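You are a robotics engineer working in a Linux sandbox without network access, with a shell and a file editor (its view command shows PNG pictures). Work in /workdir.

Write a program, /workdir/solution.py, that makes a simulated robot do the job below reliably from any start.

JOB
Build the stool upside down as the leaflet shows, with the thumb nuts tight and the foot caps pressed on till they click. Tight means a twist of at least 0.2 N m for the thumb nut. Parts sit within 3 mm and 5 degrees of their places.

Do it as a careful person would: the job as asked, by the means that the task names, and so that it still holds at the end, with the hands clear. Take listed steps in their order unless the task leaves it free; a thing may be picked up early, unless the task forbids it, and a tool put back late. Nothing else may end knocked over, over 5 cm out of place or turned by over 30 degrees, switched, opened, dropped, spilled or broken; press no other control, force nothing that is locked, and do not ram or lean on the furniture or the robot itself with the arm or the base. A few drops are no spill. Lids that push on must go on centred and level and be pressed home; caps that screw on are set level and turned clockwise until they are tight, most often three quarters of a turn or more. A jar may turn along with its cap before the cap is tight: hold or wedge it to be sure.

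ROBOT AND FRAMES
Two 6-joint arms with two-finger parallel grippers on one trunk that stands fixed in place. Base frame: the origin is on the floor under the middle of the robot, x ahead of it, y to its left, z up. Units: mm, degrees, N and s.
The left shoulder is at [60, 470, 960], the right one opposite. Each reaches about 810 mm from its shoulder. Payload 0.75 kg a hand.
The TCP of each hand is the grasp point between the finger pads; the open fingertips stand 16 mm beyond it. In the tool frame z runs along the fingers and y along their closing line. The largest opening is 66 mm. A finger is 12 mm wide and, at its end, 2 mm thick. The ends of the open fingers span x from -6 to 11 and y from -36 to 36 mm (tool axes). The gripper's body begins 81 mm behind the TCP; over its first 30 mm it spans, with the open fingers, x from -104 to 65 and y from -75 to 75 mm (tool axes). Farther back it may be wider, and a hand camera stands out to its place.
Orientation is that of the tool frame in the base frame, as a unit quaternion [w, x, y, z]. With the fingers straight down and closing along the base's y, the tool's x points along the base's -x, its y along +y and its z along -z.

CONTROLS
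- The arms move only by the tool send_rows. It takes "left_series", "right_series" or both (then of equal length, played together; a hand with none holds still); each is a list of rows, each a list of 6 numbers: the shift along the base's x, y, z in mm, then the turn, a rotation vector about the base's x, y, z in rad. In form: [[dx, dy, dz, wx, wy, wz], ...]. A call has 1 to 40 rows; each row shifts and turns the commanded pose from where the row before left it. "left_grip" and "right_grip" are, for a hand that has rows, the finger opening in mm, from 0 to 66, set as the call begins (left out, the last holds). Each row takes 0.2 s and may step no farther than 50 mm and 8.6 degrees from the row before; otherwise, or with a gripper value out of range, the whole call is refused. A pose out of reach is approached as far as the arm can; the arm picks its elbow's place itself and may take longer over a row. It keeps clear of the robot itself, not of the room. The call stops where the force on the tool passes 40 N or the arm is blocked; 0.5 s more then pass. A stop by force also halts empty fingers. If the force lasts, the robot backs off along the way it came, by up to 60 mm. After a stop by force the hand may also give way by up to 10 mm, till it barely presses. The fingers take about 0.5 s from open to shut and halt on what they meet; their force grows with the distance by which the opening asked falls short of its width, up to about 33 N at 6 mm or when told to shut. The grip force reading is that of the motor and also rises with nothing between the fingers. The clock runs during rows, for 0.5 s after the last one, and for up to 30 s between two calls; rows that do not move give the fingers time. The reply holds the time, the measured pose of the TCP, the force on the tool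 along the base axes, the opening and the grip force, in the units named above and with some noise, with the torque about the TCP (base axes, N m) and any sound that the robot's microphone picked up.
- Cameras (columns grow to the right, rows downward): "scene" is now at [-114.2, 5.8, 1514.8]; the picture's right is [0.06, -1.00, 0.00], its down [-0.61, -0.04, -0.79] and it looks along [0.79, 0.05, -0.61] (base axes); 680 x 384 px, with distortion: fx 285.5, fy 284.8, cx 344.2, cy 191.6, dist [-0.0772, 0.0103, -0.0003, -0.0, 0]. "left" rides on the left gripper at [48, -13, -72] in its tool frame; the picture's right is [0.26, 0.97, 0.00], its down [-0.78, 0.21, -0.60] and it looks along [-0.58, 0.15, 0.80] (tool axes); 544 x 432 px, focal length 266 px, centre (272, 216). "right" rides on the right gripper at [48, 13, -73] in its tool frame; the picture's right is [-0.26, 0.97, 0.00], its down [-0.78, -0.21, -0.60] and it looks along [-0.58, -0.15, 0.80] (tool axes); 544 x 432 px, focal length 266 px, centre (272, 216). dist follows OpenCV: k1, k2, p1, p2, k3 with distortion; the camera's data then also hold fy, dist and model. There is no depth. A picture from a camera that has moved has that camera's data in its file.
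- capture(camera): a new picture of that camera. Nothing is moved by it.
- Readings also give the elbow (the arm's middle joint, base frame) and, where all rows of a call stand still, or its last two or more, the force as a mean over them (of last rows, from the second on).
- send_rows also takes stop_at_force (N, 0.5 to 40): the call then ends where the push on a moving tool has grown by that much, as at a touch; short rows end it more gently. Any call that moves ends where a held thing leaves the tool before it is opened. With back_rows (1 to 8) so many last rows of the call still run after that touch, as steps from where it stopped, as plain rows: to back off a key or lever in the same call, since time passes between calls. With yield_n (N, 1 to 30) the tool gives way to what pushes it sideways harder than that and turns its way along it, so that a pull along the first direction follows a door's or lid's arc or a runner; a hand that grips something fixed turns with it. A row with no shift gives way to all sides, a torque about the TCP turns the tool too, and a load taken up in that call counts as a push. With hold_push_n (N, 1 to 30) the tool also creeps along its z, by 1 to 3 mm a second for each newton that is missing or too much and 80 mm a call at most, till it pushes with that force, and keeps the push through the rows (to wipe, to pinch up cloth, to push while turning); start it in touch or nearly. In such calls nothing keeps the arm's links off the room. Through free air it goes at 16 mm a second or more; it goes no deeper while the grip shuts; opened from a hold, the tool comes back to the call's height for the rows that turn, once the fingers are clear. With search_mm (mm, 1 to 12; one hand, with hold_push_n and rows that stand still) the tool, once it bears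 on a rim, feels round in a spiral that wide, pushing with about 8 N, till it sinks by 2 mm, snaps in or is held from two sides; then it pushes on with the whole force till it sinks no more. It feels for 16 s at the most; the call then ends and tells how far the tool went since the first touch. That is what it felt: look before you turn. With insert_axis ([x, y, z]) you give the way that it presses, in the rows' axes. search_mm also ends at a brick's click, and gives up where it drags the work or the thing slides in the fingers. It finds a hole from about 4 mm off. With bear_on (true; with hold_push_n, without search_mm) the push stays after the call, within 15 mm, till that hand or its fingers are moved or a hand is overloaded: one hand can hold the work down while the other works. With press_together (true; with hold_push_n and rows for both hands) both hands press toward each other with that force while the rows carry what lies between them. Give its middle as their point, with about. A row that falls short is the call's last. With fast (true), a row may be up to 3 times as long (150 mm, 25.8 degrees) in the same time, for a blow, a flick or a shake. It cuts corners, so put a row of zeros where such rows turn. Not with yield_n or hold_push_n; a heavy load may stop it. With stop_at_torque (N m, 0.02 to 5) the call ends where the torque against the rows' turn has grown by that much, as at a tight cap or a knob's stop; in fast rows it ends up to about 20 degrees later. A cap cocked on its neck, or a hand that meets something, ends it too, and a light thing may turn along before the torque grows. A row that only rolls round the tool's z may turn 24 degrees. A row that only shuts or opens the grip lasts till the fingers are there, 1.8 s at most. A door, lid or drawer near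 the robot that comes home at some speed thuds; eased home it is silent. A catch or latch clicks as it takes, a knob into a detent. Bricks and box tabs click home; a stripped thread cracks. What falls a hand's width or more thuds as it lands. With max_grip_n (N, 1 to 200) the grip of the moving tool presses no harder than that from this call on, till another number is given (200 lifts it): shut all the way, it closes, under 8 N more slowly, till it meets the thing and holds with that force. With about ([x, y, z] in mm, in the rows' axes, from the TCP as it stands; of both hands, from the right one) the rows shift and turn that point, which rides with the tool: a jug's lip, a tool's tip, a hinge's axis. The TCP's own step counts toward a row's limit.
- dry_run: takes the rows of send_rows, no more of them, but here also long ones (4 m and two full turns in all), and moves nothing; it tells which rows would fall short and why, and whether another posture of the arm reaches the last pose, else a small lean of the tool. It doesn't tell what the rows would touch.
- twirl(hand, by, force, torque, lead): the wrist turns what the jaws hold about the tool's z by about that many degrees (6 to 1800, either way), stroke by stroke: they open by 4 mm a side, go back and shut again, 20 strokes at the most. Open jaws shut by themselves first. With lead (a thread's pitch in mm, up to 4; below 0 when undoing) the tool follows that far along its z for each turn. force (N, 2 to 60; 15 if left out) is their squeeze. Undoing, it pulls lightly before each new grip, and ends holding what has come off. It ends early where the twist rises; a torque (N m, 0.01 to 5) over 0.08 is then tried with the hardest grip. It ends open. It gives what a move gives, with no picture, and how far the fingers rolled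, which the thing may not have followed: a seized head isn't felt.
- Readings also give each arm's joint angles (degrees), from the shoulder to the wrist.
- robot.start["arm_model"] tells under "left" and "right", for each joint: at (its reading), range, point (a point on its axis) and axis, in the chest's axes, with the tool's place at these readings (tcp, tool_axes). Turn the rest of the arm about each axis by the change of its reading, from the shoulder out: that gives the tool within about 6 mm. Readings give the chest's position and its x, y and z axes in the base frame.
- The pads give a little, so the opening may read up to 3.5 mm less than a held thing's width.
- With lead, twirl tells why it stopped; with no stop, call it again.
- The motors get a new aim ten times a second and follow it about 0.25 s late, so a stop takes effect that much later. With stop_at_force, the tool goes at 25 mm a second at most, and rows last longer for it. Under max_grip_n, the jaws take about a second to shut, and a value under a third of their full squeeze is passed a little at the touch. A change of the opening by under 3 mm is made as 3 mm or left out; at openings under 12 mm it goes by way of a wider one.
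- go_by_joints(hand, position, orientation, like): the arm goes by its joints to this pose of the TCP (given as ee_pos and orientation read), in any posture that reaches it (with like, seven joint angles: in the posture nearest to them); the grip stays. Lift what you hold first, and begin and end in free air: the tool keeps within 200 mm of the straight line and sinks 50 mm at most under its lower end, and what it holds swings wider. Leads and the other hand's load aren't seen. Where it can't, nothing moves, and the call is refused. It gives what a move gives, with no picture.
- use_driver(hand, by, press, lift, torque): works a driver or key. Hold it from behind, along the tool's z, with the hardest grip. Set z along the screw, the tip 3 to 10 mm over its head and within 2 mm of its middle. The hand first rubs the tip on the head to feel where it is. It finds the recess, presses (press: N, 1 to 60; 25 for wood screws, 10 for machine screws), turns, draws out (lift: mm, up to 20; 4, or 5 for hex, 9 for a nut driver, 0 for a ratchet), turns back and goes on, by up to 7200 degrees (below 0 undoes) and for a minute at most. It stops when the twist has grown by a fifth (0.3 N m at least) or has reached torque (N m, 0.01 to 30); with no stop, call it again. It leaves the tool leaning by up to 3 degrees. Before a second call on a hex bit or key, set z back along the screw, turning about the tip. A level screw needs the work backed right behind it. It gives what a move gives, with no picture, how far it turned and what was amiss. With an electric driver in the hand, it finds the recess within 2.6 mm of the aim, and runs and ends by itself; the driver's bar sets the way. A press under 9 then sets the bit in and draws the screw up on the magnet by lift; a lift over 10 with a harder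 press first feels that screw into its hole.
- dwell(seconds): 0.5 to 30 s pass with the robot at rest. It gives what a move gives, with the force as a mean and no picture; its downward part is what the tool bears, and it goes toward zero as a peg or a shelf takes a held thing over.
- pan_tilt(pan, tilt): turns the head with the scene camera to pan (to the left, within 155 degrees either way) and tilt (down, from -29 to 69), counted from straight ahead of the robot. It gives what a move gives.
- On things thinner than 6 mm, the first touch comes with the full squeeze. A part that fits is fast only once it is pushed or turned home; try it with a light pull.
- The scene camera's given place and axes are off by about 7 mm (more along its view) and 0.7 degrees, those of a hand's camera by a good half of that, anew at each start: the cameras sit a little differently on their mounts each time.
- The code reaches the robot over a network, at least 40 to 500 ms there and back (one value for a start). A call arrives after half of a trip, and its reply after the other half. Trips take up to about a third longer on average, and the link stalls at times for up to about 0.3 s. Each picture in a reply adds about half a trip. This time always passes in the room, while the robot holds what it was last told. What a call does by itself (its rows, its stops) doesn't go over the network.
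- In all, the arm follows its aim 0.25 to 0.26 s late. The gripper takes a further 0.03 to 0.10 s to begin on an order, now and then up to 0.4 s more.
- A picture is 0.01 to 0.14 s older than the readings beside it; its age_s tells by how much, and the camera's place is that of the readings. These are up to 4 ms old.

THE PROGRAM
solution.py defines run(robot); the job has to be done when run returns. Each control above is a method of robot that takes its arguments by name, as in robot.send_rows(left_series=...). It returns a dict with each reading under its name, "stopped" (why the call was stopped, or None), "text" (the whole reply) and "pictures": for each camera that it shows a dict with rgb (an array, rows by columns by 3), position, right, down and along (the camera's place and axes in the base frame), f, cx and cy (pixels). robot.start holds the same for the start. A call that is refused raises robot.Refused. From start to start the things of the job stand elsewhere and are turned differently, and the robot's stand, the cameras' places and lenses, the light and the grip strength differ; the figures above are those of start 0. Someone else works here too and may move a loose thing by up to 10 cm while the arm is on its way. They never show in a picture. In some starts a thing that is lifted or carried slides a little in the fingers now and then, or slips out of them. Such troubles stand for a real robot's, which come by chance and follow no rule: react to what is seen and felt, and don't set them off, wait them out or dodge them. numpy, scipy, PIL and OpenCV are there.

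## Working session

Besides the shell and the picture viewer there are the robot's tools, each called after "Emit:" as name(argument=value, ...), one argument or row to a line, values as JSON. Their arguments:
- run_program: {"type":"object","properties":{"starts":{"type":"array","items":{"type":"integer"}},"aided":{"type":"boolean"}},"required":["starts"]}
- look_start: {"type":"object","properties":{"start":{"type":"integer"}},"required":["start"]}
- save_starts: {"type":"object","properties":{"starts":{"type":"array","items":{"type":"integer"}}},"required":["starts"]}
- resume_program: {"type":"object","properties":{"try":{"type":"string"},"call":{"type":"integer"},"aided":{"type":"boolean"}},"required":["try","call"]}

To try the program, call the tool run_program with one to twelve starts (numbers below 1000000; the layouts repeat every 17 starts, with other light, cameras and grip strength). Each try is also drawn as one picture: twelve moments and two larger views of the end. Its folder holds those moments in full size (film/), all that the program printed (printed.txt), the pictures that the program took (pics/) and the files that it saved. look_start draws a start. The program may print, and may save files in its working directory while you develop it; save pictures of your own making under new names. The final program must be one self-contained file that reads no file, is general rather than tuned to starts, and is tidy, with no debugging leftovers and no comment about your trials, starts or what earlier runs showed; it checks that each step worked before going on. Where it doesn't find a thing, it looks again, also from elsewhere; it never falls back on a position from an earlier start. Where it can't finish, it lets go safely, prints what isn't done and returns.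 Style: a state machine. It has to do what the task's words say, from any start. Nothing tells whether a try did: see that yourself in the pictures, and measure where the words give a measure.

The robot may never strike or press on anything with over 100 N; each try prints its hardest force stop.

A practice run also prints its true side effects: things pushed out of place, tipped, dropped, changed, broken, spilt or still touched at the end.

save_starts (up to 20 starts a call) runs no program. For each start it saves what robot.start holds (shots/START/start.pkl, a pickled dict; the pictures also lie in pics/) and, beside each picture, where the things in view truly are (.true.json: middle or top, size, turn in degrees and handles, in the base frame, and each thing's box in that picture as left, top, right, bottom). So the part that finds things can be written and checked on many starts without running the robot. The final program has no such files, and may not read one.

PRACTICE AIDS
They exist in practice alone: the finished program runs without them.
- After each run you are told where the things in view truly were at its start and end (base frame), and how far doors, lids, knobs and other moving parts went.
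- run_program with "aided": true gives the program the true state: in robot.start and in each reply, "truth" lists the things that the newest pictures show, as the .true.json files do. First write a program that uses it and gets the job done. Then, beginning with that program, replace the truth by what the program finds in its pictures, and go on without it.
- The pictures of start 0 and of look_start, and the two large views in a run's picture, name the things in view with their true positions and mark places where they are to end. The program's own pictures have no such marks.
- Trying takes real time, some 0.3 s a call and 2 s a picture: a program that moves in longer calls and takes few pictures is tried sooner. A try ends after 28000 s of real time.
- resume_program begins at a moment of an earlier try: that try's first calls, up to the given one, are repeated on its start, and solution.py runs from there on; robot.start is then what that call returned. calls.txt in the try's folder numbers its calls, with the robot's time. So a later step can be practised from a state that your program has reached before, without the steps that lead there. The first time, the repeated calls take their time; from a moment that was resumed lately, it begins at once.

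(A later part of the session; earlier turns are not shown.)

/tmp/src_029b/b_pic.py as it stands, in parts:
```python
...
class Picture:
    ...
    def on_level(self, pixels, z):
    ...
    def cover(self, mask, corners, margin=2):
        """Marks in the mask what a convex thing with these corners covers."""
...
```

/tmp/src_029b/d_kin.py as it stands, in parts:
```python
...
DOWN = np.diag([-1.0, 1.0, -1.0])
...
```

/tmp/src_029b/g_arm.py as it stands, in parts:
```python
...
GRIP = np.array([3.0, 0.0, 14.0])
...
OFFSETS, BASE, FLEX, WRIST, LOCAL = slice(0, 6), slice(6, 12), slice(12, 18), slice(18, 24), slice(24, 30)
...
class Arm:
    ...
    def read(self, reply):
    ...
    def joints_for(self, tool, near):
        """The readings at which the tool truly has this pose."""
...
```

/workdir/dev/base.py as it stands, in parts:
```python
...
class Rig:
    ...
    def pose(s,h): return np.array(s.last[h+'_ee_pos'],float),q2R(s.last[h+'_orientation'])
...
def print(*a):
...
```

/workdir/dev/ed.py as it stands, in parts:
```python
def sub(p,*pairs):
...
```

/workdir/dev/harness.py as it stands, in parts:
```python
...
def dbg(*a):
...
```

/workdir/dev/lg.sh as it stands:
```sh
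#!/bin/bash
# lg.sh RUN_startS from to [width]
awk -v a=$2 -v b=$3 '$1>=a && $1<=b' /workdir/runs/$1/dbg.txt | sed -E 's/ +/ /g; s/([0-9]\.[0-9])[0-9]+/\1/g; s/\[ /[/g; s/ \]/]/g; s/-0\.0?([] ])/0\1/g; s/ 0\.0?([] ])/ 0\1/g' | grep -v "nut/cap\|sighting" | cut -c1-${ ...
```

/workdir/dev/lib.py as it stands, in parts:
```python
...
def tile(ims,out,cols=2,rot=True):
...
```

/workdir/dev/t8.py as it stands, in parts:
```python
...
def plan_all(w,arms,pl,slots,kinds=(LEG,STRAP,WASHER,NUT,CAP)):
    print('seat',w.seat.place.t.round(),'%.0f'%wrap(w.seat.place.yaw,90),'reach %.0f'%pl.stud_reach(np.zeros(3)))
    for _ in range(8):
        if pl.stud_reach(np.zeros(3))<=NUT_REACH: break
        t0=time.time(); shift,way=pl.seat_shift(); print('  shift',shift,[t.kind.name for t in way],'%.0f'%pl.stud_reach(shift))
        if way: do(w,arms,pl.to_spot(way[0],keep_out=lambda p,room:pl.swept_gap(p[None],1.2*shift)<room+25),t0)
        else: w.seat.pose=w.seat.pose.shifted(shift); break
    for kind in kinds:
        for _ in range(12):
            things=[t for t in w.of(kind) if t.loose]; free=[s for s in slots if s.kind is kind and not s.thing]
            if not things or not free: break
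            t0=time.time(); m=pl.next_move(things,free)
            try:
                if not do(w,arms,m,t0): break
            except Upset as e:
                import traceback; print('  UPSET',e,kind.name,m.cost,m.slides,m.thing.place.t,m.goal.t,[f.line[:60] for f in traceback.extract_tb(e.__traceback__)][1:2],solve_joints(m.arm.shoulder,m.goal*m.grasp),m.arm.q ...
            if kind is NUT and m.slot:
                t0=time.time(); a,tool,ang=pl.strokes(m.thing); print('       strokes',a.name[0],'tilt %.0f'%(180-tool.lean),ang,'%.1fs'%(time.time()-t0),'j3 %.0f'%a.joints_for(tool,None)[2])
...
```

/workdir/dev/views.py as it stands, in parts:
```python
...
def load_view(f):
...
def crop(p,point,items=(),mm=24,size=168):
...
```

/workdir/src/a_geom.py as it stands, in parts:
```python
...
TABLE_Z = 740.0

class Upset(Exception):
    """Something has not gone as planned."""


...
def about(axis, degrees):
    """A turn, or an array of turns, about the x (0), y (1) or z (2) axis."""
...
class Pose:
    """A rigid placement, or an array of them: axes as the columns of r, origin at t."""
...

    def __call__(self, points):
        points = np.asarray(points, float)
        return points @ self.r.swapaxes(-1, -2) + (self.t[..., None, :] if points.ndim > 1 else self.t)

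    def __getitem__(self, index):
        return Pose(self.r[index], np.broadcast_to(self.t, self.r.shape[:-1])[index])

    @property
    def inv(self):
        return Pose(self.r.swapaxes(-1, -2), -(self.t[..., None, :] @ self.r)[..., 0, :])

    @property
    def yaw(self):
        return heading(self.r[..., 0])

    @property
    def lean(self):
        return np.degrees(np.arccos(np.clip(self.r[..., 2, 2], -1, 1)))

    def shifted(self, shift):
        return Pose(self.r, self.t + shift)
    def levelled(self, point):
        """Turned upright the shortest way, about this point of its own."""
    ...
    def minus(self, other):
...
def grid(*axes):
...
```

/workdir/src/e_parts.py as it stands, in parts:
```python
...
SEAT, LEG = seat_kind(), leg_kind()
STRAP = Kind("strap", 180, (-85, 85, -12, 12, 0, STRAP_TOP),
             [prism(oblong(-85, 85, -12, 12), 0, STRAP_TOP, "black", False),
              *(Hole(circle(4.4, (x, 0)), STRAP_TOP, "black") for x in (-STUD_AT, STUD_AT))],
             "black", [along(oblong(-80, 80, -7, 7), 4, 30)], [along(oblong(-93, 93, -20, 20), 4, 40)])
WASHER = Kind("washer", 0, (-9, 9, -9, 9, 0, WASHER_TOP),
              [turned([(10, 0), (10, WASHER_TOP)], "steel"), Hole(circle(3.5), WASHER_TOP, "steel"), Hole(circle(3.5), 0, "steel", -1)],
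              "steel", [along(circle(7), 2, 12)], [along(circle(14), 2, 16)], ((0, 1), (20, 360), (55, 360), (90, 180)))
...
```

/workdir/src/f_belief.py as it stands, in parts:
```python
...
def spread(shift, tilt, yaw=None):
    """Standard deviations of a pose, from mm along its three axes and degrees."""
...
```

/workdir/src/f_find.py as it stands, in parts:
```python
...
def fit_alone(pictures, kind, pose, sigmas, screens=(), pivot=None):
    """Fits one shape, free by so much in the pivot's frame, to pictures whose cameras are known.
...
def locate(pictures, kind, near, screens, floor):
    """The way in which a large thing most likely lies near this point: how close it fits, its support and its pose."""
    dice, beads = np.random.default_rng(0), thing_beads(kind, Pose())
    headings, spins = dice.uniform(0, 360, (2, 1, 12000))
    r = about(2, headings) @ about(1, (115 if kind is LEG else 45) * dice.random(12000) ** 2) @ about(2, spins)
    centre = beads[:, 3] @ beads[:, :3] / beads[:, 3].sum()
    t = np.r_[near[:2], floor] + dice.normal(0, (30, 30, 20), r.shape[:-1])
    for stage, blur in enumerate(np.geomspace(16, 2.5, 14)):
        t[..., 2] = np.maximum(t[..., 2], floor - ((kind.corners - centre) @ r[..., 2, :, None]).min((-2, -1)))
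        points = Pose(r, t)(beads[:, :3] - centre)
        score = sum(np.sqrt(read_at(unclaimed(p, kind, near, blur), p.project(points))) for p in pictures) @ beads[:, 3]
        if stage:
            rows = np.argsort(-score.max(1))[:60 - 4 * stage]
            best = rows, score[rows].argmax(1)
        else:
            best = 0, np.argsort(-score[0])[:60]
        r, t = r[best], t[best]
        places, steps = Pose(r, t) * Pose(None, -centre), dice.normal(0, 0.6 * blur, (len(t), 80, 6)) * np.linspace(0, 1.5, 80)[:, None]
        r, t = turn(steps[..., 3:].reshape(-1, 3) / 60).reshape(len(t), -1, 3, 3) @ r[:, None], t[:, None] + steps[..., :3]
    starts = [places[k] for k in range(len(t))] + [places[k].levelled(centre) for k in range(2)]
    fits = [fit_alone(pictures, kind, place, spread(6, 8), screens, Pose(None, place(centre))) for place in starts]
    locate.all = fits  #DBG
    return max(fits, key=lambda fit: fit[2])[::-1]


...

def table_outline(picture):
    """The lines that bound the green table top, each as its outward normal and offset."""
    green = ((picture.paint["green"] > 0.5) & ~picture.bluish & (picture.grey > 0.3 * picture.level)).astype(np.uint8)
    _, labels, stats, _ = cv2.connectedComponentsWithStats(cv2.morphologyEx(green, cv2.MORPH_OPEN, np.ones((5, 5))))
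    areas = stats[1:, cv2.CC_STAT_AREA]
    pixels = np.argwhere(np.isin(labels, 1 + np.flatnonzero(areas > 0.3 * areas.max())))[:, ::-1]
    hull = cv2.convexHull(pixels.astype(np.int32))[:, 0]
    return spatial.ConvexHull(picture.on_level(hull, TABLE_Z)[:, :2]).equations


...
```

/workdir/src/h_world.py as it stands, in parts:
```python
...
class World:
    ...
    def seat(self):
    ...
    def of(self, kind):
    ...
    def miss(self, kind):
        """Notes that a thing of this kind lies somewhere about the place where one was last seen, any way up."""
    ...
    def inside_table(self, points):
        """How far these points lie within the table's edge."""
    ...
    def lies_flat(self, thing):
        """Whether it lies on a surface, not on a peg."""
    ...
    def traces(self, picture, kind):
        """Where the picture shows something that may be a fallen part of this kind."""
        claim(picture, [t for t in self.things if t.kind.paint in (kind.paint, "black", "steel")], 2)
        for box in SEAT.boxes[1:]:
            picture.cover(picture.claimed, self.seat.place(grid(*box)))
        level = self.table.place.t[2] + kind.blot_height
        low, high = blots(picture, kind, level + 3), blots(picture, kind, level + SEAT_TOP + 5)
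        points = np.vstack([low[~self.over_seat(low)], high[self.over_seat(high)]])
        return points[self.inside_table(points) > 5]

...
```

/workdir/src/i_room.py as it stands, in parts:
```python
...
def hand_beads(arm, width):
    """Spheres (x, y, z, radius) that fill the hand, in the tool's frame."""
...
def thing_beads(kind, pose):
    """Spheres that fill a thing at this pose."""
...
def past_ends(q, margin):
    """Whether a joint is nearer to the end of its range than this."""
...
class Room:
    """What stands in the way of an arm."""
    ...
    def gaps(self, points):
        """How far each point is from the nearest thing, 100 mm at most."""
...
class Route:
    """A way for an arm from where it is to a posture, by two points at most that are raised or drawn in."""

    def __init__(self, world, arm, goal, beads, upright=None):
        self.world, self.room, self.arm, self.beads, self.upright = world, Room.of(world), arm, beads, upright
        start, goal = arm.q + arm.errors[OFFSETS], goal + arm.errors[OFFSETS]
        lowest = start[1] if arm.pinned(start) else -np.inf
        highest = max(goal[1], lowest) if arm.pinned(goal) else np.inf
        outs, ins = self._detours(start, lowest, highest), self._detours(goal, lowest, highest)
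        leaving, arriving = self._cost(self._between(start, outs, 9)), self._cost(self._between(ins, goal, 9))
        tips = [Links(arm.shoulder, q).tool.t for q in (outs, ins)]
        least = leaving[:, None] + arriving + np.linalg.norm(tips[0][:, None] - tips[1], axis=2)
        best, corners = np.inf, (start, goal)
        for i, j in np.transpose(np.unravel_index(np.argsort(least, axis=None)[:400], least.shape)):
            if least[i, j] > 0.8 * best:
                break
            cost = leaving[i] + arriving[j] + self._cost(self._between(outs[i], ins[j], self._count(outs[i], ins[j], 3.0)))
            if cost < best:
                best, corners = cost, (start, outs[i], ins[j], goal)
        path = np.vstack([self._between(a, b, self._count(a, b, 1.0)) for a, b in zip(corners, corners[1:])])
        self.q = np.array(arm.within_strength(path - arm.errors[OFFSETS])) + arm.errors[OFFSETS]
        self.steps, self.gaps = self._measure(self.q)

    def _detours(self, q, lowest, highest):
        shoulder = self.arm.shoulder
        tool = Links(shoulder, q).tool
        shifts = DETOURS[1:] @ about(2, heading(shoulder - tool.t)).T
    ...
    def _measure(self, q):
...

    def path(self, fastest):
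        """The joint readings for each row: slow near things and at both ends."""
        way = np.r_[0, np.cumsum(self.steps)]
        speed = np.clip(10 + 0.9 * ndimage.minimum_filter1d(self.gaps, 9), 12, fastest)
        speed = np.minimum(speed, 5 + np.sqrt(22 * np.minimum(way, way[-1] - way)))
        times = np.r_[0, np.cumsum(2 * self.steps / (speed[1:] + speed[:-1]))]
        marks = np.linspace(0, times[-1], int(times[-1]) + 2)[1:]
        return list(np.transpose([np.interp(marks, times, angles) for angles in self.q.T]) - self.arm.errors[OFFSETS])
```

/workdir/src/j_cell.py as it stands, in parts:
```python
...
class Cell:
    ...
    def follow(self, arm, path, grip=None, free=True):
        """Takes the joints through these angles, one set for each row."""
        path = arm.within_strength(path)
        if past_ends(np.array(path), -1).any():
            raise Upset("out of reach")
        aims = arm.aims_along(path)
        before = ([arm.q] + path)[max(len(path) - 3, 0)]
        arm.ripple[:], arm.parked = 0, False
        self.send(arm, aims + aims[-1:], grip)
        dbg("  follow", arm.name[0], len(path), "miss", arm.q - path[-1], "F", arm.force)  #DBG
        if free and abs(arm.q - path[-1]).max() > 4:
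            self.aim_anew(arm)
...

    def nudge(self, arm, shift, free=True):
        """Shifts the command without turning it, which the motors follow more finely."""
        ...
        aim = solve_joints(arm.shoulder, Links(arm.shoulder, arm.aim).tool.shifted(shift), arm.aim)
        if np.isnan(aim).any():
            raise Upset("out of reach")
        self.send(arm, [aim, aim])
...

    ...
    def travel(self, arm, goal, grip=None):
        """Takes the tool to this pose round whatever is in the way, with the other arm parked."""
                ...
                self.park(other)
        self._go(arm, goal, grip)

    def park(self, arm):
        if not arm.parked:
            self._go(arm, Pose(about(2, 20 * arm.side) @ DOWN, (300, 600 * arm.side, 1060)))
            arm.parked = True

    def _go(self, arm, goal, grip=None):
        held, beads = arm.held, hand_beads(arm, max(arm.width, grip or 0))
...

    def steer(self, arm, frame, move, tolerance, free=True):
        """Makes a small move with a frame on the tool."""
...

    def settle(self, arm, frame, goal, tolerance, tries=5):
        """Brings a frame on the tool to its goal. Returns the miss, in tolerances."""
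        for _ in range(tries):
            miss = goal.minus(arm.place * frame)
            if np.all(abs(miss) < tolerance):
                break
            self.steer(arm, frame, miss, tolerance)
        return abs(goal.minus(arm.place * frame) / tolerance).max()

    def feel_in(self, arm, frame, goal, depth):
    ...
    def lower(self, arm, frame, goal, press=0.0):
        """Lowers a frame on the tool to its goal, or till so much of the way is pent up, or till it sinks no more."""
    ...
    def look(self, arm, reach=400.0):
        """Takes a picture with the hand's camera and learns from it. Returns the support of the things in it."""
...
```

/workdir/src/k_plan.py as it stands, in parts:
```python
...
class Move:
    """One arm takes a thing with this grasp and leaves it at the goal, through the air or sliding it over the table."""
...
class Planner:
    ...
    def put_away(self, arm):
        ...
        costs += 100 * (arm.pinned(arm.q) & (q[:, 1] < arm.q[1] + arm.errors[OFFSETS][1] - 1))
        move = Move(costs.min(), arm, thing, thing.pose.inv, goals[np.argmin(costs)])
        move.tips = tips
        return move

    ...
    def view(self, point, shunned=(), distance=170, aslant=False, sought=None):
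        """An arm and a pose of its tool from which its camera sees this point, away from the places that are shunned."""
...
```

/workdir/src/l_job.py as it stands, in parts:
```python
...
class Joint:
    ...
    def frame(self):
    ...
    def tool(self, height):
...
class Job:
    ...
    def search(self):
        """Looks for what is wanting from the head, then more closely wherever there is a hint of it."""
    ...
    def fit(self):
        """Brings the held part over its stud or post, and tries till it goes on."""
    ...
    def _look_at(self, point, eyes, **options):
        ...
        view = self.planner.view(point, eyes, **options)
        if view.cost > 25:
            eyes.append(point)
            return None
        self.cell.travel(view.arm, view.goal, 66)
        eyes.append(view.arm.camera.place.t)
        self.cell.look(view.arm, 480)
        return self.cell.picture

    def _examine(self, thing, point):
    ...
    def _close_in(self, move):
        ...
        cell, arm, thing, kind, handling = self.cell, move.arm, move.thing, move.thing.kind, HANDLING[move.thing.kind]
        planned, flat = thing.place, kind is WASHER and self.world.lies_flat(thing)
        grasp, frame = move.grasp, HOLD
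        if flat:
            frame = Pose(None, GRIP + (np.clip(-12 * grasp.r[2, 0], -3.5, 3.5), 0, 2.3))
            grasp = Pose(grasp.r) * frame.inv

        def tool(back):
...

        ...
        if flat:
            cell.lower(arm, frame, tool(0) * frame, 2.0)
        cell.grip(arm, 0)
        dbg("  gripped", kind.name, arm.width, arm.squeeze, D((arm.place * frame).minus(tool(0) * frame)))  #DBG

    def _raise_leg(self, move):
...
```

```bash
cd /workdir; bash dev/lg.sh 031_start10 279 291 170; echo; bash dev/lg.sh 031_start6 329 343 170; echo;  bash dev/lg.sh 031_start10 331 340 170
```

```text
 279 543.1 follow l 10 miss [0.0 0.1 -0.3 0.1 0.1 0] F [3.5 -0.9 -1.1]
 280 543.1 look l [0.3 -0.5 0 0 0.0 0] seat 0.5 cap 0.6 stra 0.4 leg 0.7
 281 545.4 follow l 6 miss [0.2 -0.1 -0.1 -0.3 0.2 0.2] F [1.2 -0.7 1.9]
 282 545.4 look l [-0.2 -0.5 0 0 0 0] seat 0.2 cap 0.6 leg 0.5
 283 547.3 follow l 4 miss [0.0 -0.3 0 0.3 0.3 -0.3] F [0.5 4.1 12.2]
 284 547.3 look l [-0.1 -0.1 -0.1 0 0 0] seat 0.3 cap 0.5 leg 0.4
 285 548.5 nudge [-0.2 0 -1.4 0 0 0.] by [-0.2 -0.2 -1.4] exp [-0.3 0 -1.3 0 0.0 0] got [0.4 0 0 0.0 0 0]
 286 549.5 nudge [-0.7 0 -1.4 0 0.1 0] by [0 -0.9 -1.1] exp [-0.7 0 -1.4 0.1 0 -0.1] got [0. 0 0. 0 0. 0]
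 287 550.5 nudge [-0.7 0 -1.4 0 0.1 0] by [0.0 -0.8 -1.1] exp [-0.7 0 -1.4 0.1 0 0] got [0.0 0 0 0 0 0]
 288 551.4 nudge [-0.8 0 -1.4 0 0.1 0] by [0.2 -0.9 -1.1] exp [-0.8 0 -1.5 0.1 0.1 0] got [0 0 0 0 0.0 0.1]
 289 552.8 >> send_rows ['stopped in row 2 (left hand): the force on the tool passed its limit at 40 N (the readings are from after the stop); the commanded pose is now t
 290 553.6 UPSET PICK Upset('stopped in row 2 (left hand): the force on the tool passed its limit at 40 N (the readings are from after the stop); the commanded pose is no
 290 553.6 === REGROUP cpu 46 03:15:16

 329 670.3 follow r 8 miss [-0.1 -0.1 0.1 0.3 0 -0.1] F [-2.5 1.1 -3.1]
 329 670.3 route l to [538.8 413.4 802.7] q [-8. 47. 66. 1. 78. 95.] length 528 least gap 30.3
 330 675.6 follow l 14 miss [-0.1 0.2 0 -0.1 -0.3 -0.3] F [-5.3 1. 0.7]
 331 675.6 look l [0 -0.1 0.1 0 0.0 0] seat 0.4 leg 0.7 cap 0.7 stra 0.9
 332 677.7 follow l 4 miss [0 0.1 0 0.0 -0.1 -0.3] F [1.1 -0.7 1.4]
 333 677.7 look l [-0.1 0.1 -0.2 0 0.0 0] seat 0.7 leg 0.8 cap 0.6 stra 0.8
 334 679.6 follow l 3 miss [0.0 -0.4 0 0 0 -0.1] F [-1.5 -0.8 15.]
 335 679.6 look l [-0.3 0 0.3 0 0 0] seat 0.9 leg 1.0 cap 0.6 stra 0.8
 336 681.1 nudge [-0.9 -0.3 -3.1 -0.1 0.2 -0.1] by [2. -2.1 -1.6] exp [-0.9 0 -3.0 0 0.3 0] got [-0.1 -0.5 0.7 -0.1 0 0.0]
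 337 682.1 nudge [-0.7 0.1 -3.8 0 0.1 -0.1] by [1.0 0.1 -3.2] exp [-0.7 0.1 -3.8 0 0.3 0] got [0.5 -0.2 -0.2 0 0.2 0]
 338 683.1 nudge [-1.3 0.3 -3.5 0 0 -0.1] by [0.0 0 -3.8] exp [-1.3 0.2 -3.4 0 0.3 0] got [0.4 0 -0.1 0 0 0]
 339 684.1 nudge [-1.7 0.4 -3.4 0 0 -0.1] by [-3.9 0.4 0] exp [-1.7 0.2 -3.4 0 0 0] got [-0.2 0.1 -0.1 0 -0.4 0]
 340 685.1 nudge [-1.4 0.3 -3.2 0 0.4 -0.1] by [-1.6 1.3 -3.5] exp [-1.6 0.1 -3.1 0 0 0] got [0.1 0 -0.2 0 -0.3 0]
 341 686.0 >> send_rows ['stopped in row 1 (left hand): the force on the tool passed its limit at 40 N (the readings are from after the stop); the commanded pose is now t
 342 686.9 UPSET PICK Upset('stopped in row 1 (left hand): the force on the tool passed its limit at 40 N (the readings are from after the stop); the commanded pose is no
 342 686.9 === REGROUP cpu 64 03:17:20

 331 624.3 look l [0 0 0.1 0 0 0.0] seat 0.7 leg 0.6 stra 0.6 cap 0.3 stra 0.6 leg 0.6
 332 625.8 follow l 2 miss [-0.1 -0.2 0.2 0.1 0 -0.1] F [-0.4 -1.4 7.9]
 333 625.8 look l [0.0 -0.1 0 0 0.0 0] seat 0.8 leg 0.6 stra 0.6 cap 0.5 stra 0.6 leg 0.7
 334 627.0 nudge [0.5 0.6 -1.5 0 0.2 0] by [0.6 0.6 -1.5] exp [0.5 0.7 -1.5 0 0.0 0] got [0.0 0 0 0 0 0]
 335 628.0 nudge [0.4 0.6 -1.5 0 0.2 0] by [1.5 -0.3 1.0] exp [0.4 0.6 -1.6 0 0.1 0] got [0.0 0 0.0 0 0 0.0]
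 336 628.9 nudge [0.3 0.6 -1.6 0 0.1 0] by [0.5 0.3 -1.6] exp [0.2 0.6 -1.6 0 0.0 0] got [0.0 0 -0.1 0 0 0]
 337 629.9 nudge [0.3 0.6 -1.5 0 0.1 0] by [0.6 0.3 -1.5] exp [0.4 0.5 -1.5 0 0.0 0] got [0.1 0 0 0. 0 0]
 338 630.9 nudge [0.1 0.6 -1.5 0 0.1 0] by [0.2 0.5 -2.0] exp [0.0 0.7 -1.4 0.1 0.1 0] got [0.1 0.2 0 0 0.1 0]
 339 636.8 gripped strap 27.0 33.6 [1.9 1.6 1.4 0.1 0.1 0.5]
 339 636.8 UPSET PICK Upset('missed the strap')
 339 636.8 === REGROUP cpu 53 03:16:18
```

```bash
cd /workdir; sed -n 20,165p src/g_arm.py
```

```text
    return Pose(Rotation.from_quat([q[1], q[2], q[3], q[0]]).as_matrix(), position)


class Arm:
    """Knows where the hand truly is from the readings, and makes up for the friction of the joints."""

    def __init__(self, name, start, belief):
        self.name, self.side, self.belief = name, SIDES[name], belief
        self.shoulder = np.array([60.0, 470.0 * self.side, 960.0])
        self.signs = np.array([-self.side, 1, 1, -self.side, 1, -self.side])
        self.errors = np.zeros(30)
        belief.add(self, np.r_[1.8, 1.2, 1.2, 4, 3, 5, spread(2.5, 0.2, 0.01), 0, 0.15, 0.3, 1.5, 1.5, 0, spread(0.8, 0.2), LOCAL_SPREAD])
        self.q = None
        self.read(start)
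        self.aim = self.q.copy()
        self.bias, self.ripple = np.zeros((2, 6))
        self.load, self.load_at, self.strength = 0.0, GRIP, 10.3
        picture = Picture(start["pictures"][name])
        self.cast = picture.cast
        self.given_mount = quaternion_pose(start[name + "_ee_pos"], start[name + "_orientation"]).inv * picture.given
        self.camera = Thing(self.given_mount, self)
        belief.add(self.camera, np.zeros(6))
        self.held, self.parked, self.sliding = None, False, False

    # readings

    def read(self, reply):
        told = np.array(reply[self.name + "_joint angles"])[[0, 1, 3, 4, 5, 6]] * self.signs
        self.width, self.squeeze = reply[self.name + "_gripper_width"], reply[self.name + "_gripper_force"]
        self.force = np.array(reply[self.name + "_wrist_force"])
        self.note(quaternion_pose(reply[self.name + "_ee_pos"], reply[self.name + "_orientation"]), told, 0.04)

    def note(self, tool, told, sigma):
        """Takes the joint angles from a reading of the tool's pose and a coarser one of their own."""
        links = Links(self.shoulder, told)
        scale = 1 / spread(0.06, 0.035)
        rows = np.vstack([links.rates(links.tool.t) * scale[:, None], np.eye(6) / sigma])
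        q = told + np.linalg.lstsq(rows, np.r_[tool.minus(links.tool) * scale, np.zeros(6)], rcond=None)[0]
        if self.q is not None:
            kept = math.exp(-np.linalg.norm((q - self.q) * (1, 1, 0.7, 0.5, 0.5, 0.3)) / 20)
            self.belief.fade(self.block[LOCAL], LOCAL_SPREAD, kept)
            self.errors[LOCAL] *= kept
        self.q = q
        self.correct(0)

    # the true pose

    def correct(self, change):
        if np.any(change) or np.isscalar(change):
            self.errors += change
            self.place = self.true_pose(self.q)

    def true_links(self, q):
        loads = Links(self.shoulder, q).loads() - USUAL_LOADS
        return Links(self.shoulder, q + self.errors[OFFSETS] + self.errors[FLEX] * loads), loads

    def true_pose(self, q):
        base = Pose(None, self.shoulder).nudged(self.errors[BASE]) * Pose(None, -self.shoulder)
        return (base * self.true_links(q)[0].tool * Pose().nudged(self.errors[WRIST])).nudged(self.errors[LOCAL])

    def rates(self, point, size):
        links, loads = self.true_links(self.q)
        joints, lever = links.rates(point), point - self.place.t
        rates = np.zeros((6, size))
        rates[:, self.block] = np.c_[joints, carried(np.eye(3), point - self.shoulder), joints * loads,
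                                     carried(self.place.r, lever), carried(np.eye(3), lever)]
        return rates

    def joints_for(self, tool, near):
        """The readings at which the tool truly has this pose."""
        offsets, goal = self.errors[OFFSETS], tool
        for _ in range(3):
            near = solve_joints(self.shoulder, goal, None if near is None else near + offsets) - offsets
            if past_ends(near, 0):
                raise Upset("out of reach")
            goal = goal.nudged(tool.minus(self.true_pose(near)))
        return near

    # the camera

    def finger_points(self):
        points, tangents = [], []
        for side, (a, b, share, count) in itertools.product((1, -1), FINGER_EDGES):
            a, b = ((np.array(p) + (0, self.width / 2, 0)) * (1, side, 1) for p in (a, b))
            points.append(a + (b - a) * np.linspace(0.06, share, count)[:, None])
            tangents.append(np.tile(unit(b - a), (count, 1)))
        return np.vstack(points), np.vstack(tangents)

    def find_mount(self, picture):
        """Finds where the camera sits on the hand from the outline of the fingers. Returns how well that fits."""
        points, tangents = self.finger_points()
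        inner = np.c_[np.full(len(points), 5.0), np.sign(points[:, 1]) * (self.width / 2 + 4), np.minimum(points[:, 2], 10) - 3]

        def outline(mount):
            pixels = picture.project(points, mount)
            normals = unit((picture.project(points + 0.01 * tangents, mount) - pixels)[:, ::-1] * (1, -1))
            return pixels, normals * -np.sign(np.sum(normals * (picture.project(inner, mount) - pixels), 1))[:, None]

        pixels, normals = outline(self.given_mount)
        shown = picture.shows(pixels, 10)
        shifts = np.array(list(itertools.product(np.arange(-14.0, 15), repeat=3)))
        tried = picture.project(points[shown] - shifts[:, None], self.given_mount)
        dark = picture.shade("dark", 1.5)
        contrast = read_at(dark, tried - 2 * normals[shown]) - read_at(dark, tried + 2 * normals[shown])
        error = np.r_[shifts[np.argmax(np.clip(contrast, 0, 0.5).sum(1) - 0.01 * np.sum(shifts ** 2, 1))], 0, 0, 0]
        for reach in (7, 4, 2.5):
            pixels, normals = outline(self.given_mount.nudged(error))
            shift, weight = picture.seek(pixels, normals, np.ones(len(pixels), bool), "dark", reach)
            pixels = pixels + normals * shift[:, None]

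            def misfit(e):
                off = np.sum((picture.project(points, self.given_mount.nudged(e)) - pixels) * normals, 1)
                return np.r_[off * np.sqrt(weight) * 8 / reach, e / spread(6.0, 0.3)]

            error = optimize.least_squares(misfit, error, loss="soft_l1", x_scale=spread(1.0, 0.3)).x
        self.camera.pose = self.given_mount.nudged(error)
        return np.mean((abs(shift) < 1) & (weight > 0.2))

    def develop(self, data):
        """A picture from the hand's camera, placed where it truly was taken and with the fingers masked."""
        picture = Picture(data, self.cast)
        self.cast = picture.cast
        self.note(picture.given * self.given_mount.inv, self.q, 1.0)
        self.mask_fingers(picture, self.width)
        return picture

    def mask_fingers(self, picture, width):
        picture.pose = self.camera.place
        for hull, side in itertools.product(FINGER_HULLS, (1, -1)):
            picture.cover(picture.blocked, self.place((hull + (0, width / 2, 0)) * (1, side, 1)))

    # friction and strength

    def burden(self, q):
        links = Links(self.shoulder, q)
        return links.burden(self.load, links.tool(self.load_at))

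    def pinned(self, q):
        """Whether the shoulder can only hold and lower its load in this posture, not raise it."""
        return (self.burden(q) > self.strength) & (not self.sliding)

    def within_strength(self, path):
        """The path with the elbow doing the lifting wherever the shoulder cannot."""
        made = [self.q]
        for q in path:
            made.append(with_shoulder_at(self.shoulder, q, made[-1][1]) if q[1] < made[-1][1] and self.pinned(made[-1]) else q)
```

```bash
cd /workdir; python3 - <<'E'
import re,glob,numpy as np
v=[]
for f in glob.glob('runs/029_start*/dbg.txt'):
    L=open(f).read().splitlines(); st=''
    for i,l in enumerate(L):
        m=re.search(r'=== (\w+)',l)
        if m: st=m.group(1)
        m=re.search(r'follow \w (\d+) miss \[(.*?)\] F \[(.*?)\]',l)
        if m and st in('PICK','SURVEY','TIGHTEN','CHECK'):
            z=float(m.group(3).split()[2]); v.append(z)
            if z>8: print(f[5:16],st,l[:110])
print(len(v),np.percentile(v,[1,10,50,90,97,99]))
E
```

```text
029_start4/ PICK  462  838.8   follow r 2 miss [-0.08  0.38 -0.64 -0.1   0.43  0.05] F [2.4 1.1 9.8]
692 [-10.8  -2.9   0.5   1.7   2.1   2.4]
```

```bash
cd /workdir; cat dev/views.py; ls runs/031_start6/views runs/031_start5/views runs/031_start10/views | tr '\n' ' '; grep -h "sized up" runs/031_start*/dbg.txt | grep -E "leg|strap" | cut -c1-90
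```

```text
exec(open('/workdir/dev/lib.py').read())
import time
def load_view(f):
    g=globals()
    class U(pickle.Unpickler):
        def persistent_load(s,i): return None if i[0]=='robot' else g[i[1]] if i[0]=='g' else g[i[1]][i[2]]
    job,thing,pics,point,truth=U(open(f,'rb')).load(); P=[]
    for rgb,f_,c,pose,cast,blocked in pics:
        p=Picture(dict(f=f_,cx=c[0]+.5,cy=c[1]+.5,right=pose.r[:,0],down=pose.r[:,1],along=pose.r[:,2],position=pose.t,rgb=rgb),cast); p.blocked=blocked
        job.world.traces(p,thing.kind); P.append(p)
    return job,thing,P,point,truth
def files(*runs): return [f for r in runs for f in sorted(glob.glob(f'/workdir/runs/{r}/views/*.pkl'),key=lambda f:(f.split('/')[-3],int(os.path.basename(f)[:-4])))]
def tag(f): return f.split('/')[-3][9:]+':'+os.path.basename(f)[:-4]
def crop(p,point,items=(),mm=24,size=168):
    c=p.project(point); h=mm*p.f/np.linalg.norm(point-p.pose.t); k=size/2/h
    up=p.project(point+Z)-c; a=math.atan2(up[0],-up[1]); R=np.array([[math.cos(a),-math.sin(a)],[math.sin(a),math.cos(a)]])/k
    A=np.c_[R,c-R@(size/2,size/2)]
    im=cv2.warpAffine(p.rgb,A,(size,size),flags=cv2.INTER_CUBIC|cv2.WARP_INVERSE_MAP); im=np.clip(255*(np.clip(im,0,255)/255)**.6,0,255).astype('uint8')
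    for kind,pose in items:
        e=Edges(p,kind.shape,pose,2,(),2.); 
        eye=pose.inv(p.pose.t); pts=np.vstack([Edges._sample(part,eye,p.f/3)[2] for part in kind.shape])
        hid=np.zeros(len(pts),bool)
        for part in kind.shape:
            if isinstance(part,Solid): hid|=part.hides(pts,eye)
        for u in (p.project(pose(pts[~hid]))-A[:,2])@np.linalg.inv(R).T: cv2.circle(im,tuple(int(round(x)) for x in u),0,(0,255,255),-1)
    return im
if __name__=='__main__' and sys.argv[0].endswith('views.py'):
    ims=[]
    for f in files(*sys.argv[1:]):
        job,thing,P,point,truth=load_view(f)
        if len(P)<2: continue
        c=centre_of_blot(P,thing.kind,point)
        row=np.hstack([crop(p,c,size=150) for p in P]+[np.zeros((150,150,3),'uint8')]*(3-len(P))); cv2.putText(row,tag(f)+' '+thing.kind.name,(2,12),0,.45,(255,255,0),1); ims.append(row)
    tile(ims[:27],'/tmp/m.png',3,False)
runs/031_start10/views: 121.pkl 148.pkl 176.pkl 219.pkl 223.pkl 241.pkl 267.pkl 278.pkl 327.pkl 367.pkl 396.pkl  runs/031_start5/views: 170.pkl 198.pkl  runs/031_start6/views: 104.pkl 130.pkl 154.pkl 193.pkl 240.pkl 264.pkl 270.pkl 276.pkl 289.pkl 299.pkl 303.pkl 354.pkl 379.pkl 409.pkl 415.pkl 430.pkl 50.pkl 79.pkl  266  536.8   sized up leg 0.54 0.74 lean 90 [ 567.2  -365.05  786.05]
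 294  597.4   sized up leg 0.56 0.76 lean 0 [ 621.32 -300.78  826.93]
 319  663.3   sized up leg 0.56 0.77 lean 19 [ 546.7  -134.16  843.61]
 348  720.4   sized up strap 0.31 0.56 lean 3 [474.64 275.04 763.87]
 374  786.4   sized up leg 0.50 0.72 lean 90 [ 538.38 -246.83  785.85]
 121  189.9   sized up leg 0.44 0.74 lean 10 [366.17 117.18 855.13]
 148  244.8   sized up leg 0.41 0.71 lean 73 [280.11 523.17 809.8 ]
 176  299.4   sized up leg 0.49 0.74 lean 0 [319.23 503.89 826.71]
 219  394.2   sized up strap 0.19 0.39 lean 48 [516.11 118.72 761.56]
 241  459.1   sized up strap 0.39 0.75 lean 1 [515.65 116.89 762.17]
 267  508.9   sized up leg 0.21 0.40 lean 91 [281.71 250.26 784.64]
 278  537.2   sized up leg 0.23 0.43 lean 91 [281.61 250.37 785.1 ]
 327  618.3   sized up leg 0.47 0.74 lean 8 [525.52 245.39 832.69]
 367  685.4   sized up leg 0.20 0.45 lean 91 [338.06 -75.43 805.84]
 396  741.7   sized up leg 0.51 0.69 lean 0 [ 643.   -272.28  827.17]
 170  291.5   sized up leg 0.28 0.45 lean 0 [356.62  47.39 835.31]
 198  346.7   sized up leg 0.09 0.20 lean 49 [514.13 344.32 831.76]
  50   97.7   sized up leg 0.54 0.81 lean 90 [334.07 191.   810.33]
  79  149.7   sized up leg 0.23 0.43 lean 14 [368.71 202.1  854.76]
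 104  206.8   sized up leg 0.45 0.66 lean 26 [236.06 146.13 846.99]
 130  253.6   sized up strap 0.48 0.82 lean 13 [533.55 403.63 745.28]
 154  299.3   sized up leg 0.49 0.71 lean 81 [424.69 147.25 810.99]
 193  366.5   sized up leg 0.51 0.72 lean 11 [463.73 137.89 859.05]
 240  449.0   sized up leg 0.28 0.52 lean 14 [531.14 185.97 843.18]
 264  497.7   sized up leg 0.12 0.26 lean 85 [562.61  93.83 799.48]
 270  512.4   sized up leg 0.14 0.27 lean 86 [562.57  93.88 801.27]
 276  525.5   sized up leg 0.15 0.35 lean 87 [563.69  91.97 800.89]
 289  563.3   sized up leg 0.12 0.25 lean 85 [562.79  93.68 799.14]
 299  591.7   sized up leg 0.11 0.24 lean 85 [562.95  93.5  799.09]
 354  711.7   sized up strap 0.56 0.84 lean 14 [518.37 406.34 745.53]
 379  760.1   sized up leg 0.48 0.66 lean 90 [ 417.72 -349.14  788.68]
 409  817.2   sized up leg 0.15 0.33 lean 86 [562.24  93.21 801.7 ]
 415  831.6   sized up leg 0.14 0.28 lean 85 [562.37  93.8  801.03]
 430  867.1   sized up leg 0.55 0.77 lean 90 [566.44  90.8  800.1 ]
 106  182.5   sized up leg 0.44 0.71 lean 90 [ 486.54 -262.68  787.64]
 137  246.1   sized up leg 0.52 0.78 lean 0 [ 501.55 -223.34  828.61]
 162  299.7   sized up leg 0.50 0.72 lean 90 [ 254.19 -306.71  788.  ]
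 192  364.8   sized up leg 0.51 0.73 lean 0 [ 336.46 -420.71  828.64]
```

```bash
cd /workdir; cat > /tmp/q2.py <<'E'
exec(open('/workdir/dev/views.py').read())
rows=[]
for f in ['runs/031_start6/views/264.pkl','runs/031_start10/views/267.pkl','runs/031_start5/views/198.pkl']:
    job,thing,P,point,truth=load_view(f); w=job.world
    screens=[(t.shape,t.place) for t in w.things if np.linalg.norm(t.place.t-point)<200+thing.kind.radius]
    c,s,place=locate(P,thing.kind,point,screens,w.table.place.t[2]); print(f,round(c,2),round(s,2),place.t)
    print('  each',[np.round(fit_alone([p],LEG,place,spread(6,3),screens,Pose(None,place(LEG.middle)))[1:],2) for p in P])
    for _ in range(2):
        place,s,c=fit_alone(P,LEG,place,spread(6,8),screens,Pose(None,place(LEG.middle))); print('  again',round(c,2),round(s,2))
    rows.append(np.hstack([crop(p,place(LEG.middle),[(LEG,place)],mm=150,size=400) for p in P]+[np.zeros((400,400,3),'uint8')]*(3-len(P))))
tile(rows,'/tmp/m.png',1,False)
E
python3 /tmp/q2.py
```

```text
runs/031_start6/views/264.pkl 0.12 0.26 [530.55 183.96 755.1 ]
  each [array([0.34, 0.16]), array([0.36, 0.2 ]), array([0.22, 0.1 ])]
  again 0.14 0.3
  again 0.23 0.44
runs/031_start10/views/267.pkl 0.2 0.36 [293.71 152.84 744.53]
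  each [array([0.63, 0.37]), array([0.41, 0.28]), array([0.43, 0.27])]
  again 0.23 0.4
  again 0.3 0.57
runs/031_start5/views/198.pkl 0.09 0.2 [450.46 263.41 808.32]
  each [array([0.33, 0.15]), array([0.24, 0.14]), array([0.2 , 0.15])]
  again 0.09 0.2
  again 0.09 0.2
```

View /tmp/m.png

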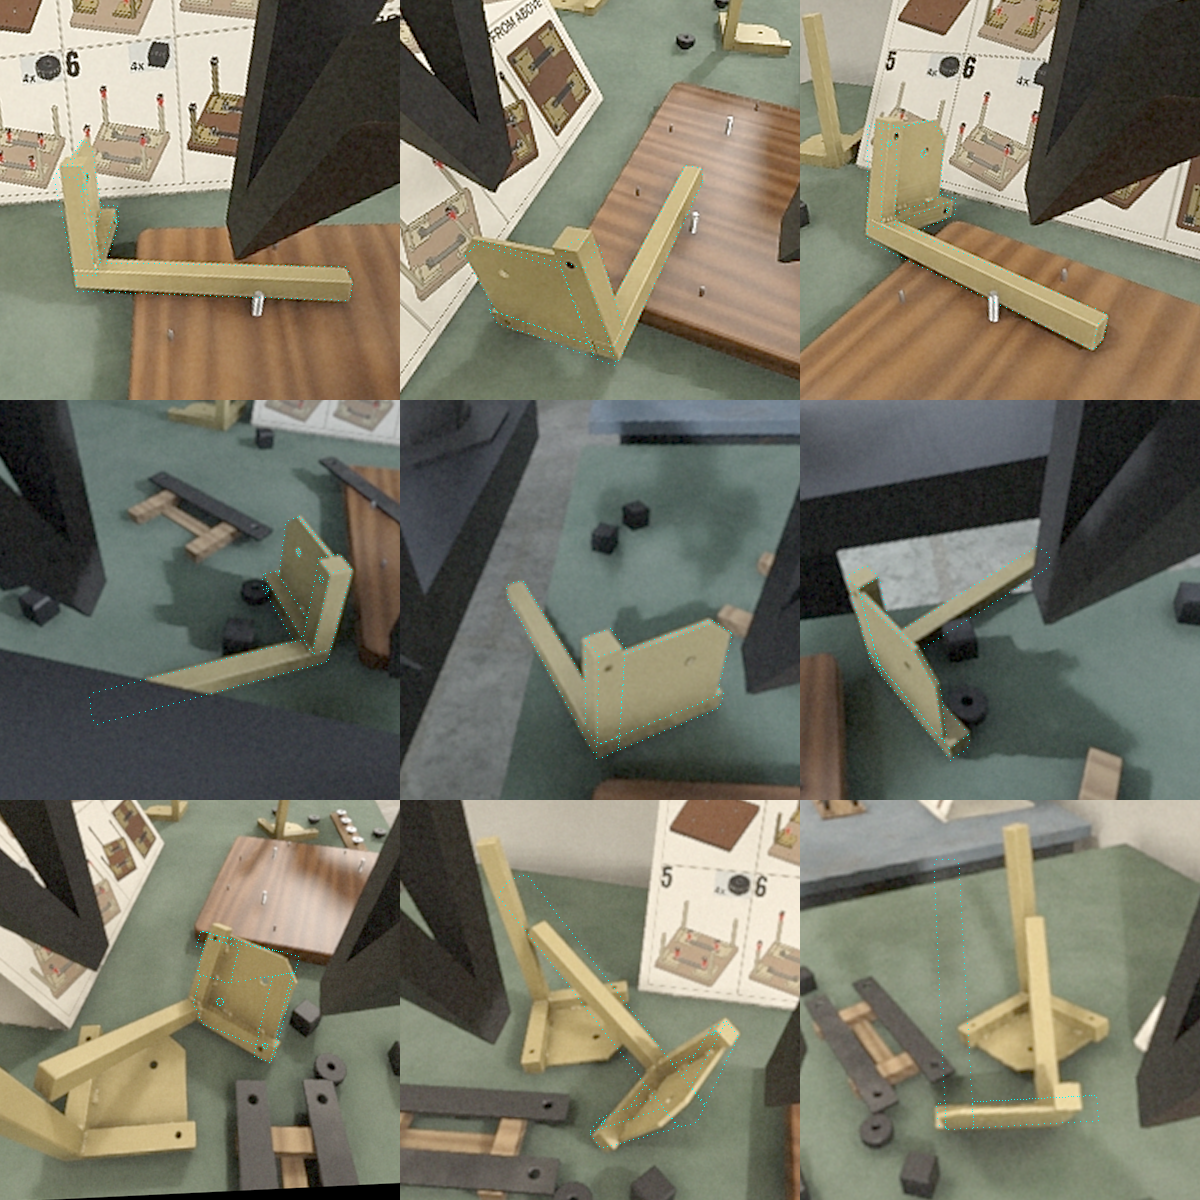

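```bash
cd /workdir; sed -n 10,20p src/a_geom.py; grep -n "def tipped" -A4 src/*.py; grep -n "def levelled" -A6 src/a_geom.py; cat > /tmp/e1.py <<'E'
exec(open('/workdir/dev/ed.py').read())
sub('a_geom',('''class Upset(Exception):''','''class Upset(Exception):'''))
sub('f_find',('''    starts = [places[k] for k in range(len(t))] + [places[k].levelled(centre) for k in range(2)]
    fits = [fit_alone(pictures, kind, place, spread(6, 8), screens, Pose(None, place(centre))) for place in starts]
    locate.all = fits  #DBG
    return max(fits, key=lambda fit: fit[2])[::-1]
''','''
    def refined(place, tilt):
        place, support, closeness = fit_alone(pictures, kind, place, spread(6, tilt, 8), screens, Pose(None, place(centre)))
        return closeness + 0.04 * (tilt < 1), support, place, tilt

    fits = [refined(places[k], 8) for k in range(len(t))] + [refined(places[k].levelled(centre), 0.02) for k in range(2)]
    for count in (5, 3, 2, 2, 1):
        fits = [refined(*fit[2:]) for fit in sorted(fits, key=lambda fit: -fit[0])[:count]]
    return fits[0][:3]
'''))
sub('i_room',('''    """A way for an arm from where it is to a posture, by two points at most that are raised or drawn in."""

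    def __init__(self, world, arm, goal, beads, upright=None):
        self.world, self.room, self.arm, self.beads, self.upright = world, Room.of(world), arm, beads, upright
        start, goal = arm.q + arm.errors[OFFSETS], goal + arm.errors[OFFSETS]
''','''    """A way for an arm from where it is to a pose of its tool, by two points at most that are raised or drawn in."""

    def __init__(self, world, arm, tool, grip=None):
        self.world, self.room, self.arm, held = world, Room.of(world), arm, arm.held
        self.beads = np.vstack([hand_beads(arm, max(arm.width, grip or 0)), *([thing_beads(held.kind, held.pose)] if held else [])])
        self.upright = held.pose.r[:, 2] if held and held.kind is LEG and held.place.lean < 15 else None
        start, goal = arm.q + arm.errors[OFFSETS], arm.joints_for(tool, None) + arm.errors[OFFSETS]
'''),('''        self.steps, self.gaps = self._measure(self.q)
''','''        self.steps, self.gaps = self._measure(self.q)
        dbg("  route", arm.name[0], "to", tool.t, "q", self.q[-1].round(), "length %.0f least gap %.1f" % (self.steps.sum(), self.gaps.min()))  #DBG
        if self.gaps.min() < min(self.gaps[0], self.gaps[-1], 2) - 1:
            raise NoWay("no free way")
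'''),('''    def path(self, fastest):''','''    def path(self):'''),
('''self.gaps, 9), 12, fastest)''','''self.gaps, 9), 12, 48 if self.upright is None else 32)'''))
s=open('/workdir/src/j_cell.py').read()
a=s.index('    def _go(self'); b=s.index('    def steer(')
s=s[:a]+s[b:]
open('/workdir/src/j_cell.py','w').write(s)
sub('j_cell',('''        self._go(arm, goal, grip)
''','''        self.follow(arm, Route(self.world, arm, goal, grip).path(), grip)
'''),('''            self._go(arm, Pose(about(2, 20 * arm.side) @ DOWN, (300, 600 * arm.side, 1060)))
''','''            self.follow(arm, Route(self.world, arm, Pose(about(2, 20 * arm.side) @ DOWN, (300, 600 * arm.side, 1060))).path())
'''),('''        if past_ends(np.array(path), -1).any():
            raise Upset("out of reach")''','''        if past_ends(np.array(path), -1).any():
            raise NoWay("out of reach")'''),('''        if np.isnan(aim).any():
            raise Upset("out of reach")''','''        if np.isnan(aim).any():
            raise NoWay("out of reach")'''),
('''            if np.all(abs(miss) < tolerance):
                break''','''            if np.all(abs(miss) < tolerance) or miss[2] < 0 and arm.bears:
                break'''),
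('''        """Brings a frame on the tool to its goal. Returns the miss, in tolerances."""''','''        """Brings a frame on the tool to its goal, unless it comes to bear on something."""'''),
('''        return abs(goal.minus(arm.place * frame) / tolerance).max()
''',''))
sub('g_arm',('raise Upset("out of reach")','raise NoWay("out of reach")'),
('''    def burden(self, q):''','''    @property
    def bears(self):
        """Whether the hand bears down on something."""
        return self.force[2] + self.load > 7.5

    def burden(self, q):'''))
sub('k_plan',('''        move = Move(costs.min(), arm, thing, thing.pose.inv, goals[np.argmin(costs)])
''','''        for _ in range(8):
            best = np.argmin(costs)
            with contextlib.suppress(NoWay):
                if np.linalg.norm(spots.t[best] - below.t) < 4 or Route(world, arm, goals[best].shifted(28 * Z) * thing.pose.inv):
                    break
            costs += 20 * (np.linalg.norm(spots.t - spots.t[best], axis=1) < 70)
        move = Move(costs[best], arm, thing, thing.pose.inv, goals[best])
'''))
sub('l_job',('''        if view.cost > 25:
            eyes.append(point)
            return None
        self.cell.travel(view.arm, view.goal, 66)
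        eyes.append(view.arm.camera.place.t)
        self.cell.look(view.arm, 480)
        return self.cell.picture
''','''        eyes.append(view.goal(view.arm.camera.pose.t))
        with contextlib.suppress(NoWay):
            if view.cost < 25:
                self.cell.travel(view.arm, view.goal, 66)
                self.cell.look(view.arm, 480)
                return self.cell.picture
        return None
'''),
('''        planned, flat = thing.place, kind is WASHER and self.world.lies_flat(thing)
''','''        planned, flat = thing.place, kind in (WASHER, STRAP) and self.world.lies_flat(thing)
'''),('''            grasp = Pose(grasp.r) * frame.inv
''','''            grasp = Pose(grasp.r, grasp(GRIP) * (1, 1, 0)) * frame.inv
'''),('''            cell.lower(arm, frame, tool(0) * frame, 2.0)
''','''            cell.lower(arm, frame, tool(0) * frame, 2.0)
        elif arm.bears:
            cell.nudge(arm, 4 * Z, free=False)
'''))
sub('h_world',('''            picture.cover(picture.claimed, self.seat.place(grid(*box)))
        level = self.table.place.t[2] + kind.blot_height
''','''            picture.cover(picture.claimed, self.seat.place(grid(*box)))
        floor = picture.on_level(np.indices(picture.size).T, self.table.place.t[2])
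        picture.claimed[~table_top(picture) & (self.inside_table(floor) < 25) & kind.small] = 1
        level = self.table.place.t[2] + kind.blot_height
'''))
sub('f_find',('''def table_outline(picture):
    """The lines that bound the green table top, each as its outward normal and offset."""
    green = ((picture.paint["green"] > 0.5) & ~picture.bluish & (picture.grey > 0.3 * picture.level)).astype(np.uint8)
    _, labels, stats, _ = cv2.connectedComponentsWithStats(cv2.morphologyEx(green, cv2.MORPH_OPEN, np.ones((5, 5))))
    areas = stats[1:, cv2.CC_STAT_AREA]
    pixels = np.argwhere(np.isin(labels, 1 + np.flatnonzero(areas > 0.3 * areas.max())))[:, ::-1]
    hull = cv2.convexHull(pixels.astype(np.int32))[:, 0]
    return spatial.ConvexHull(picture.on_level(hull, TABLE_Z)[:, :2]).equations
''','''def table_top(picture):
    """Which pixels show the green table top, or something that stands before it."""
    green = ((picture.paint["green"] > 0.5) & ~picture.bluish & (picture.grey > 0.3 * picture.level)).astype(np.uint8)
    _, labels, stats, _ = cv2.connectedComponentsWithStats(cv2.morphologyEx(green, cv2.MORPH_OPEN, np.ones((5, 5))))
    areas, top = stats[1:, cv2.CC_STAT_AREA], np.zeros_like(green)
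    if len(areas):
        pixels = np.argwhere(np.isin(labels, 1 + np.flatnonzero(areas > 0.3 * areas.max())))[:, ::-1]
        cv2.fillConvexPoly(top, cv2.convexHull(pixels.astype(np.int32)), 1)
    return top > 0


def table_outline(picture):
    """The lines that bound the table top, each as its outward normal and offset."""
    corners = cv2.convexHull(np.argwhere(table_top(picture))[:, ::-1].astype(np.int32))[:, 0]
    return spatial.ConvexHull(picture.on_level(corners, TABLE_Z)[:, :2]).equations
'''))
E
python3 /tmp/e1.py; grep -n "settle(" src/*.py | cut -c1-140
```

```text
X, Y, Z = np.eye(3)
TABLE_Z = 740.0


class Upset(Exception):
    """Something has not gone as planned."""


# ---------------------------------------------------------------- geometry

src/f_belief.py:137:    def tipped(self):
src/f_belief.py-138-        return self.place.lean > (12 if self.kind.small else 4)
src/f_belief.py-139-
src/f_belief.py-140-    def correct(self, change):
src/f_belief.py-141-        self.pose = self.pose.nudged(change)
98:    def levelled(self, point):
99-        """Turned upright the shortest way, about this point of its own."""
100-        r = turn(unit(np.cross(self.r[:, 2], Z)) * math.radians(self.lean)) @ self.r
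101-        return Pose(r, self(point) - r @ point)
102-
103-    def nudged(self, twist):
104-        """Shifted and turned about its own origin, along the parent's axes."""
src/j_cell.py:131:    def settle(self, arm, frame, goal, tolerance, tries=5):
src/l_job.py:350:                cell.settle(arm, AXIS, goal(arm.place.r), spread(1.2, 3), 3)
src/l_job.py:387:        cell.settle(arm, tips, goal(5), spread(1.5, 3, 10))
src/l_job.py:522:        cell.settle(arm, frame, tool(3 if flat else 0) * frame, spread((across, across, 1.5 if flat else across), 1.5, 1 if
src/l_job.py:551:        self.cell.settle(arm, joint.frame, joint.goal(entry + 6), tolerance, 3)
```

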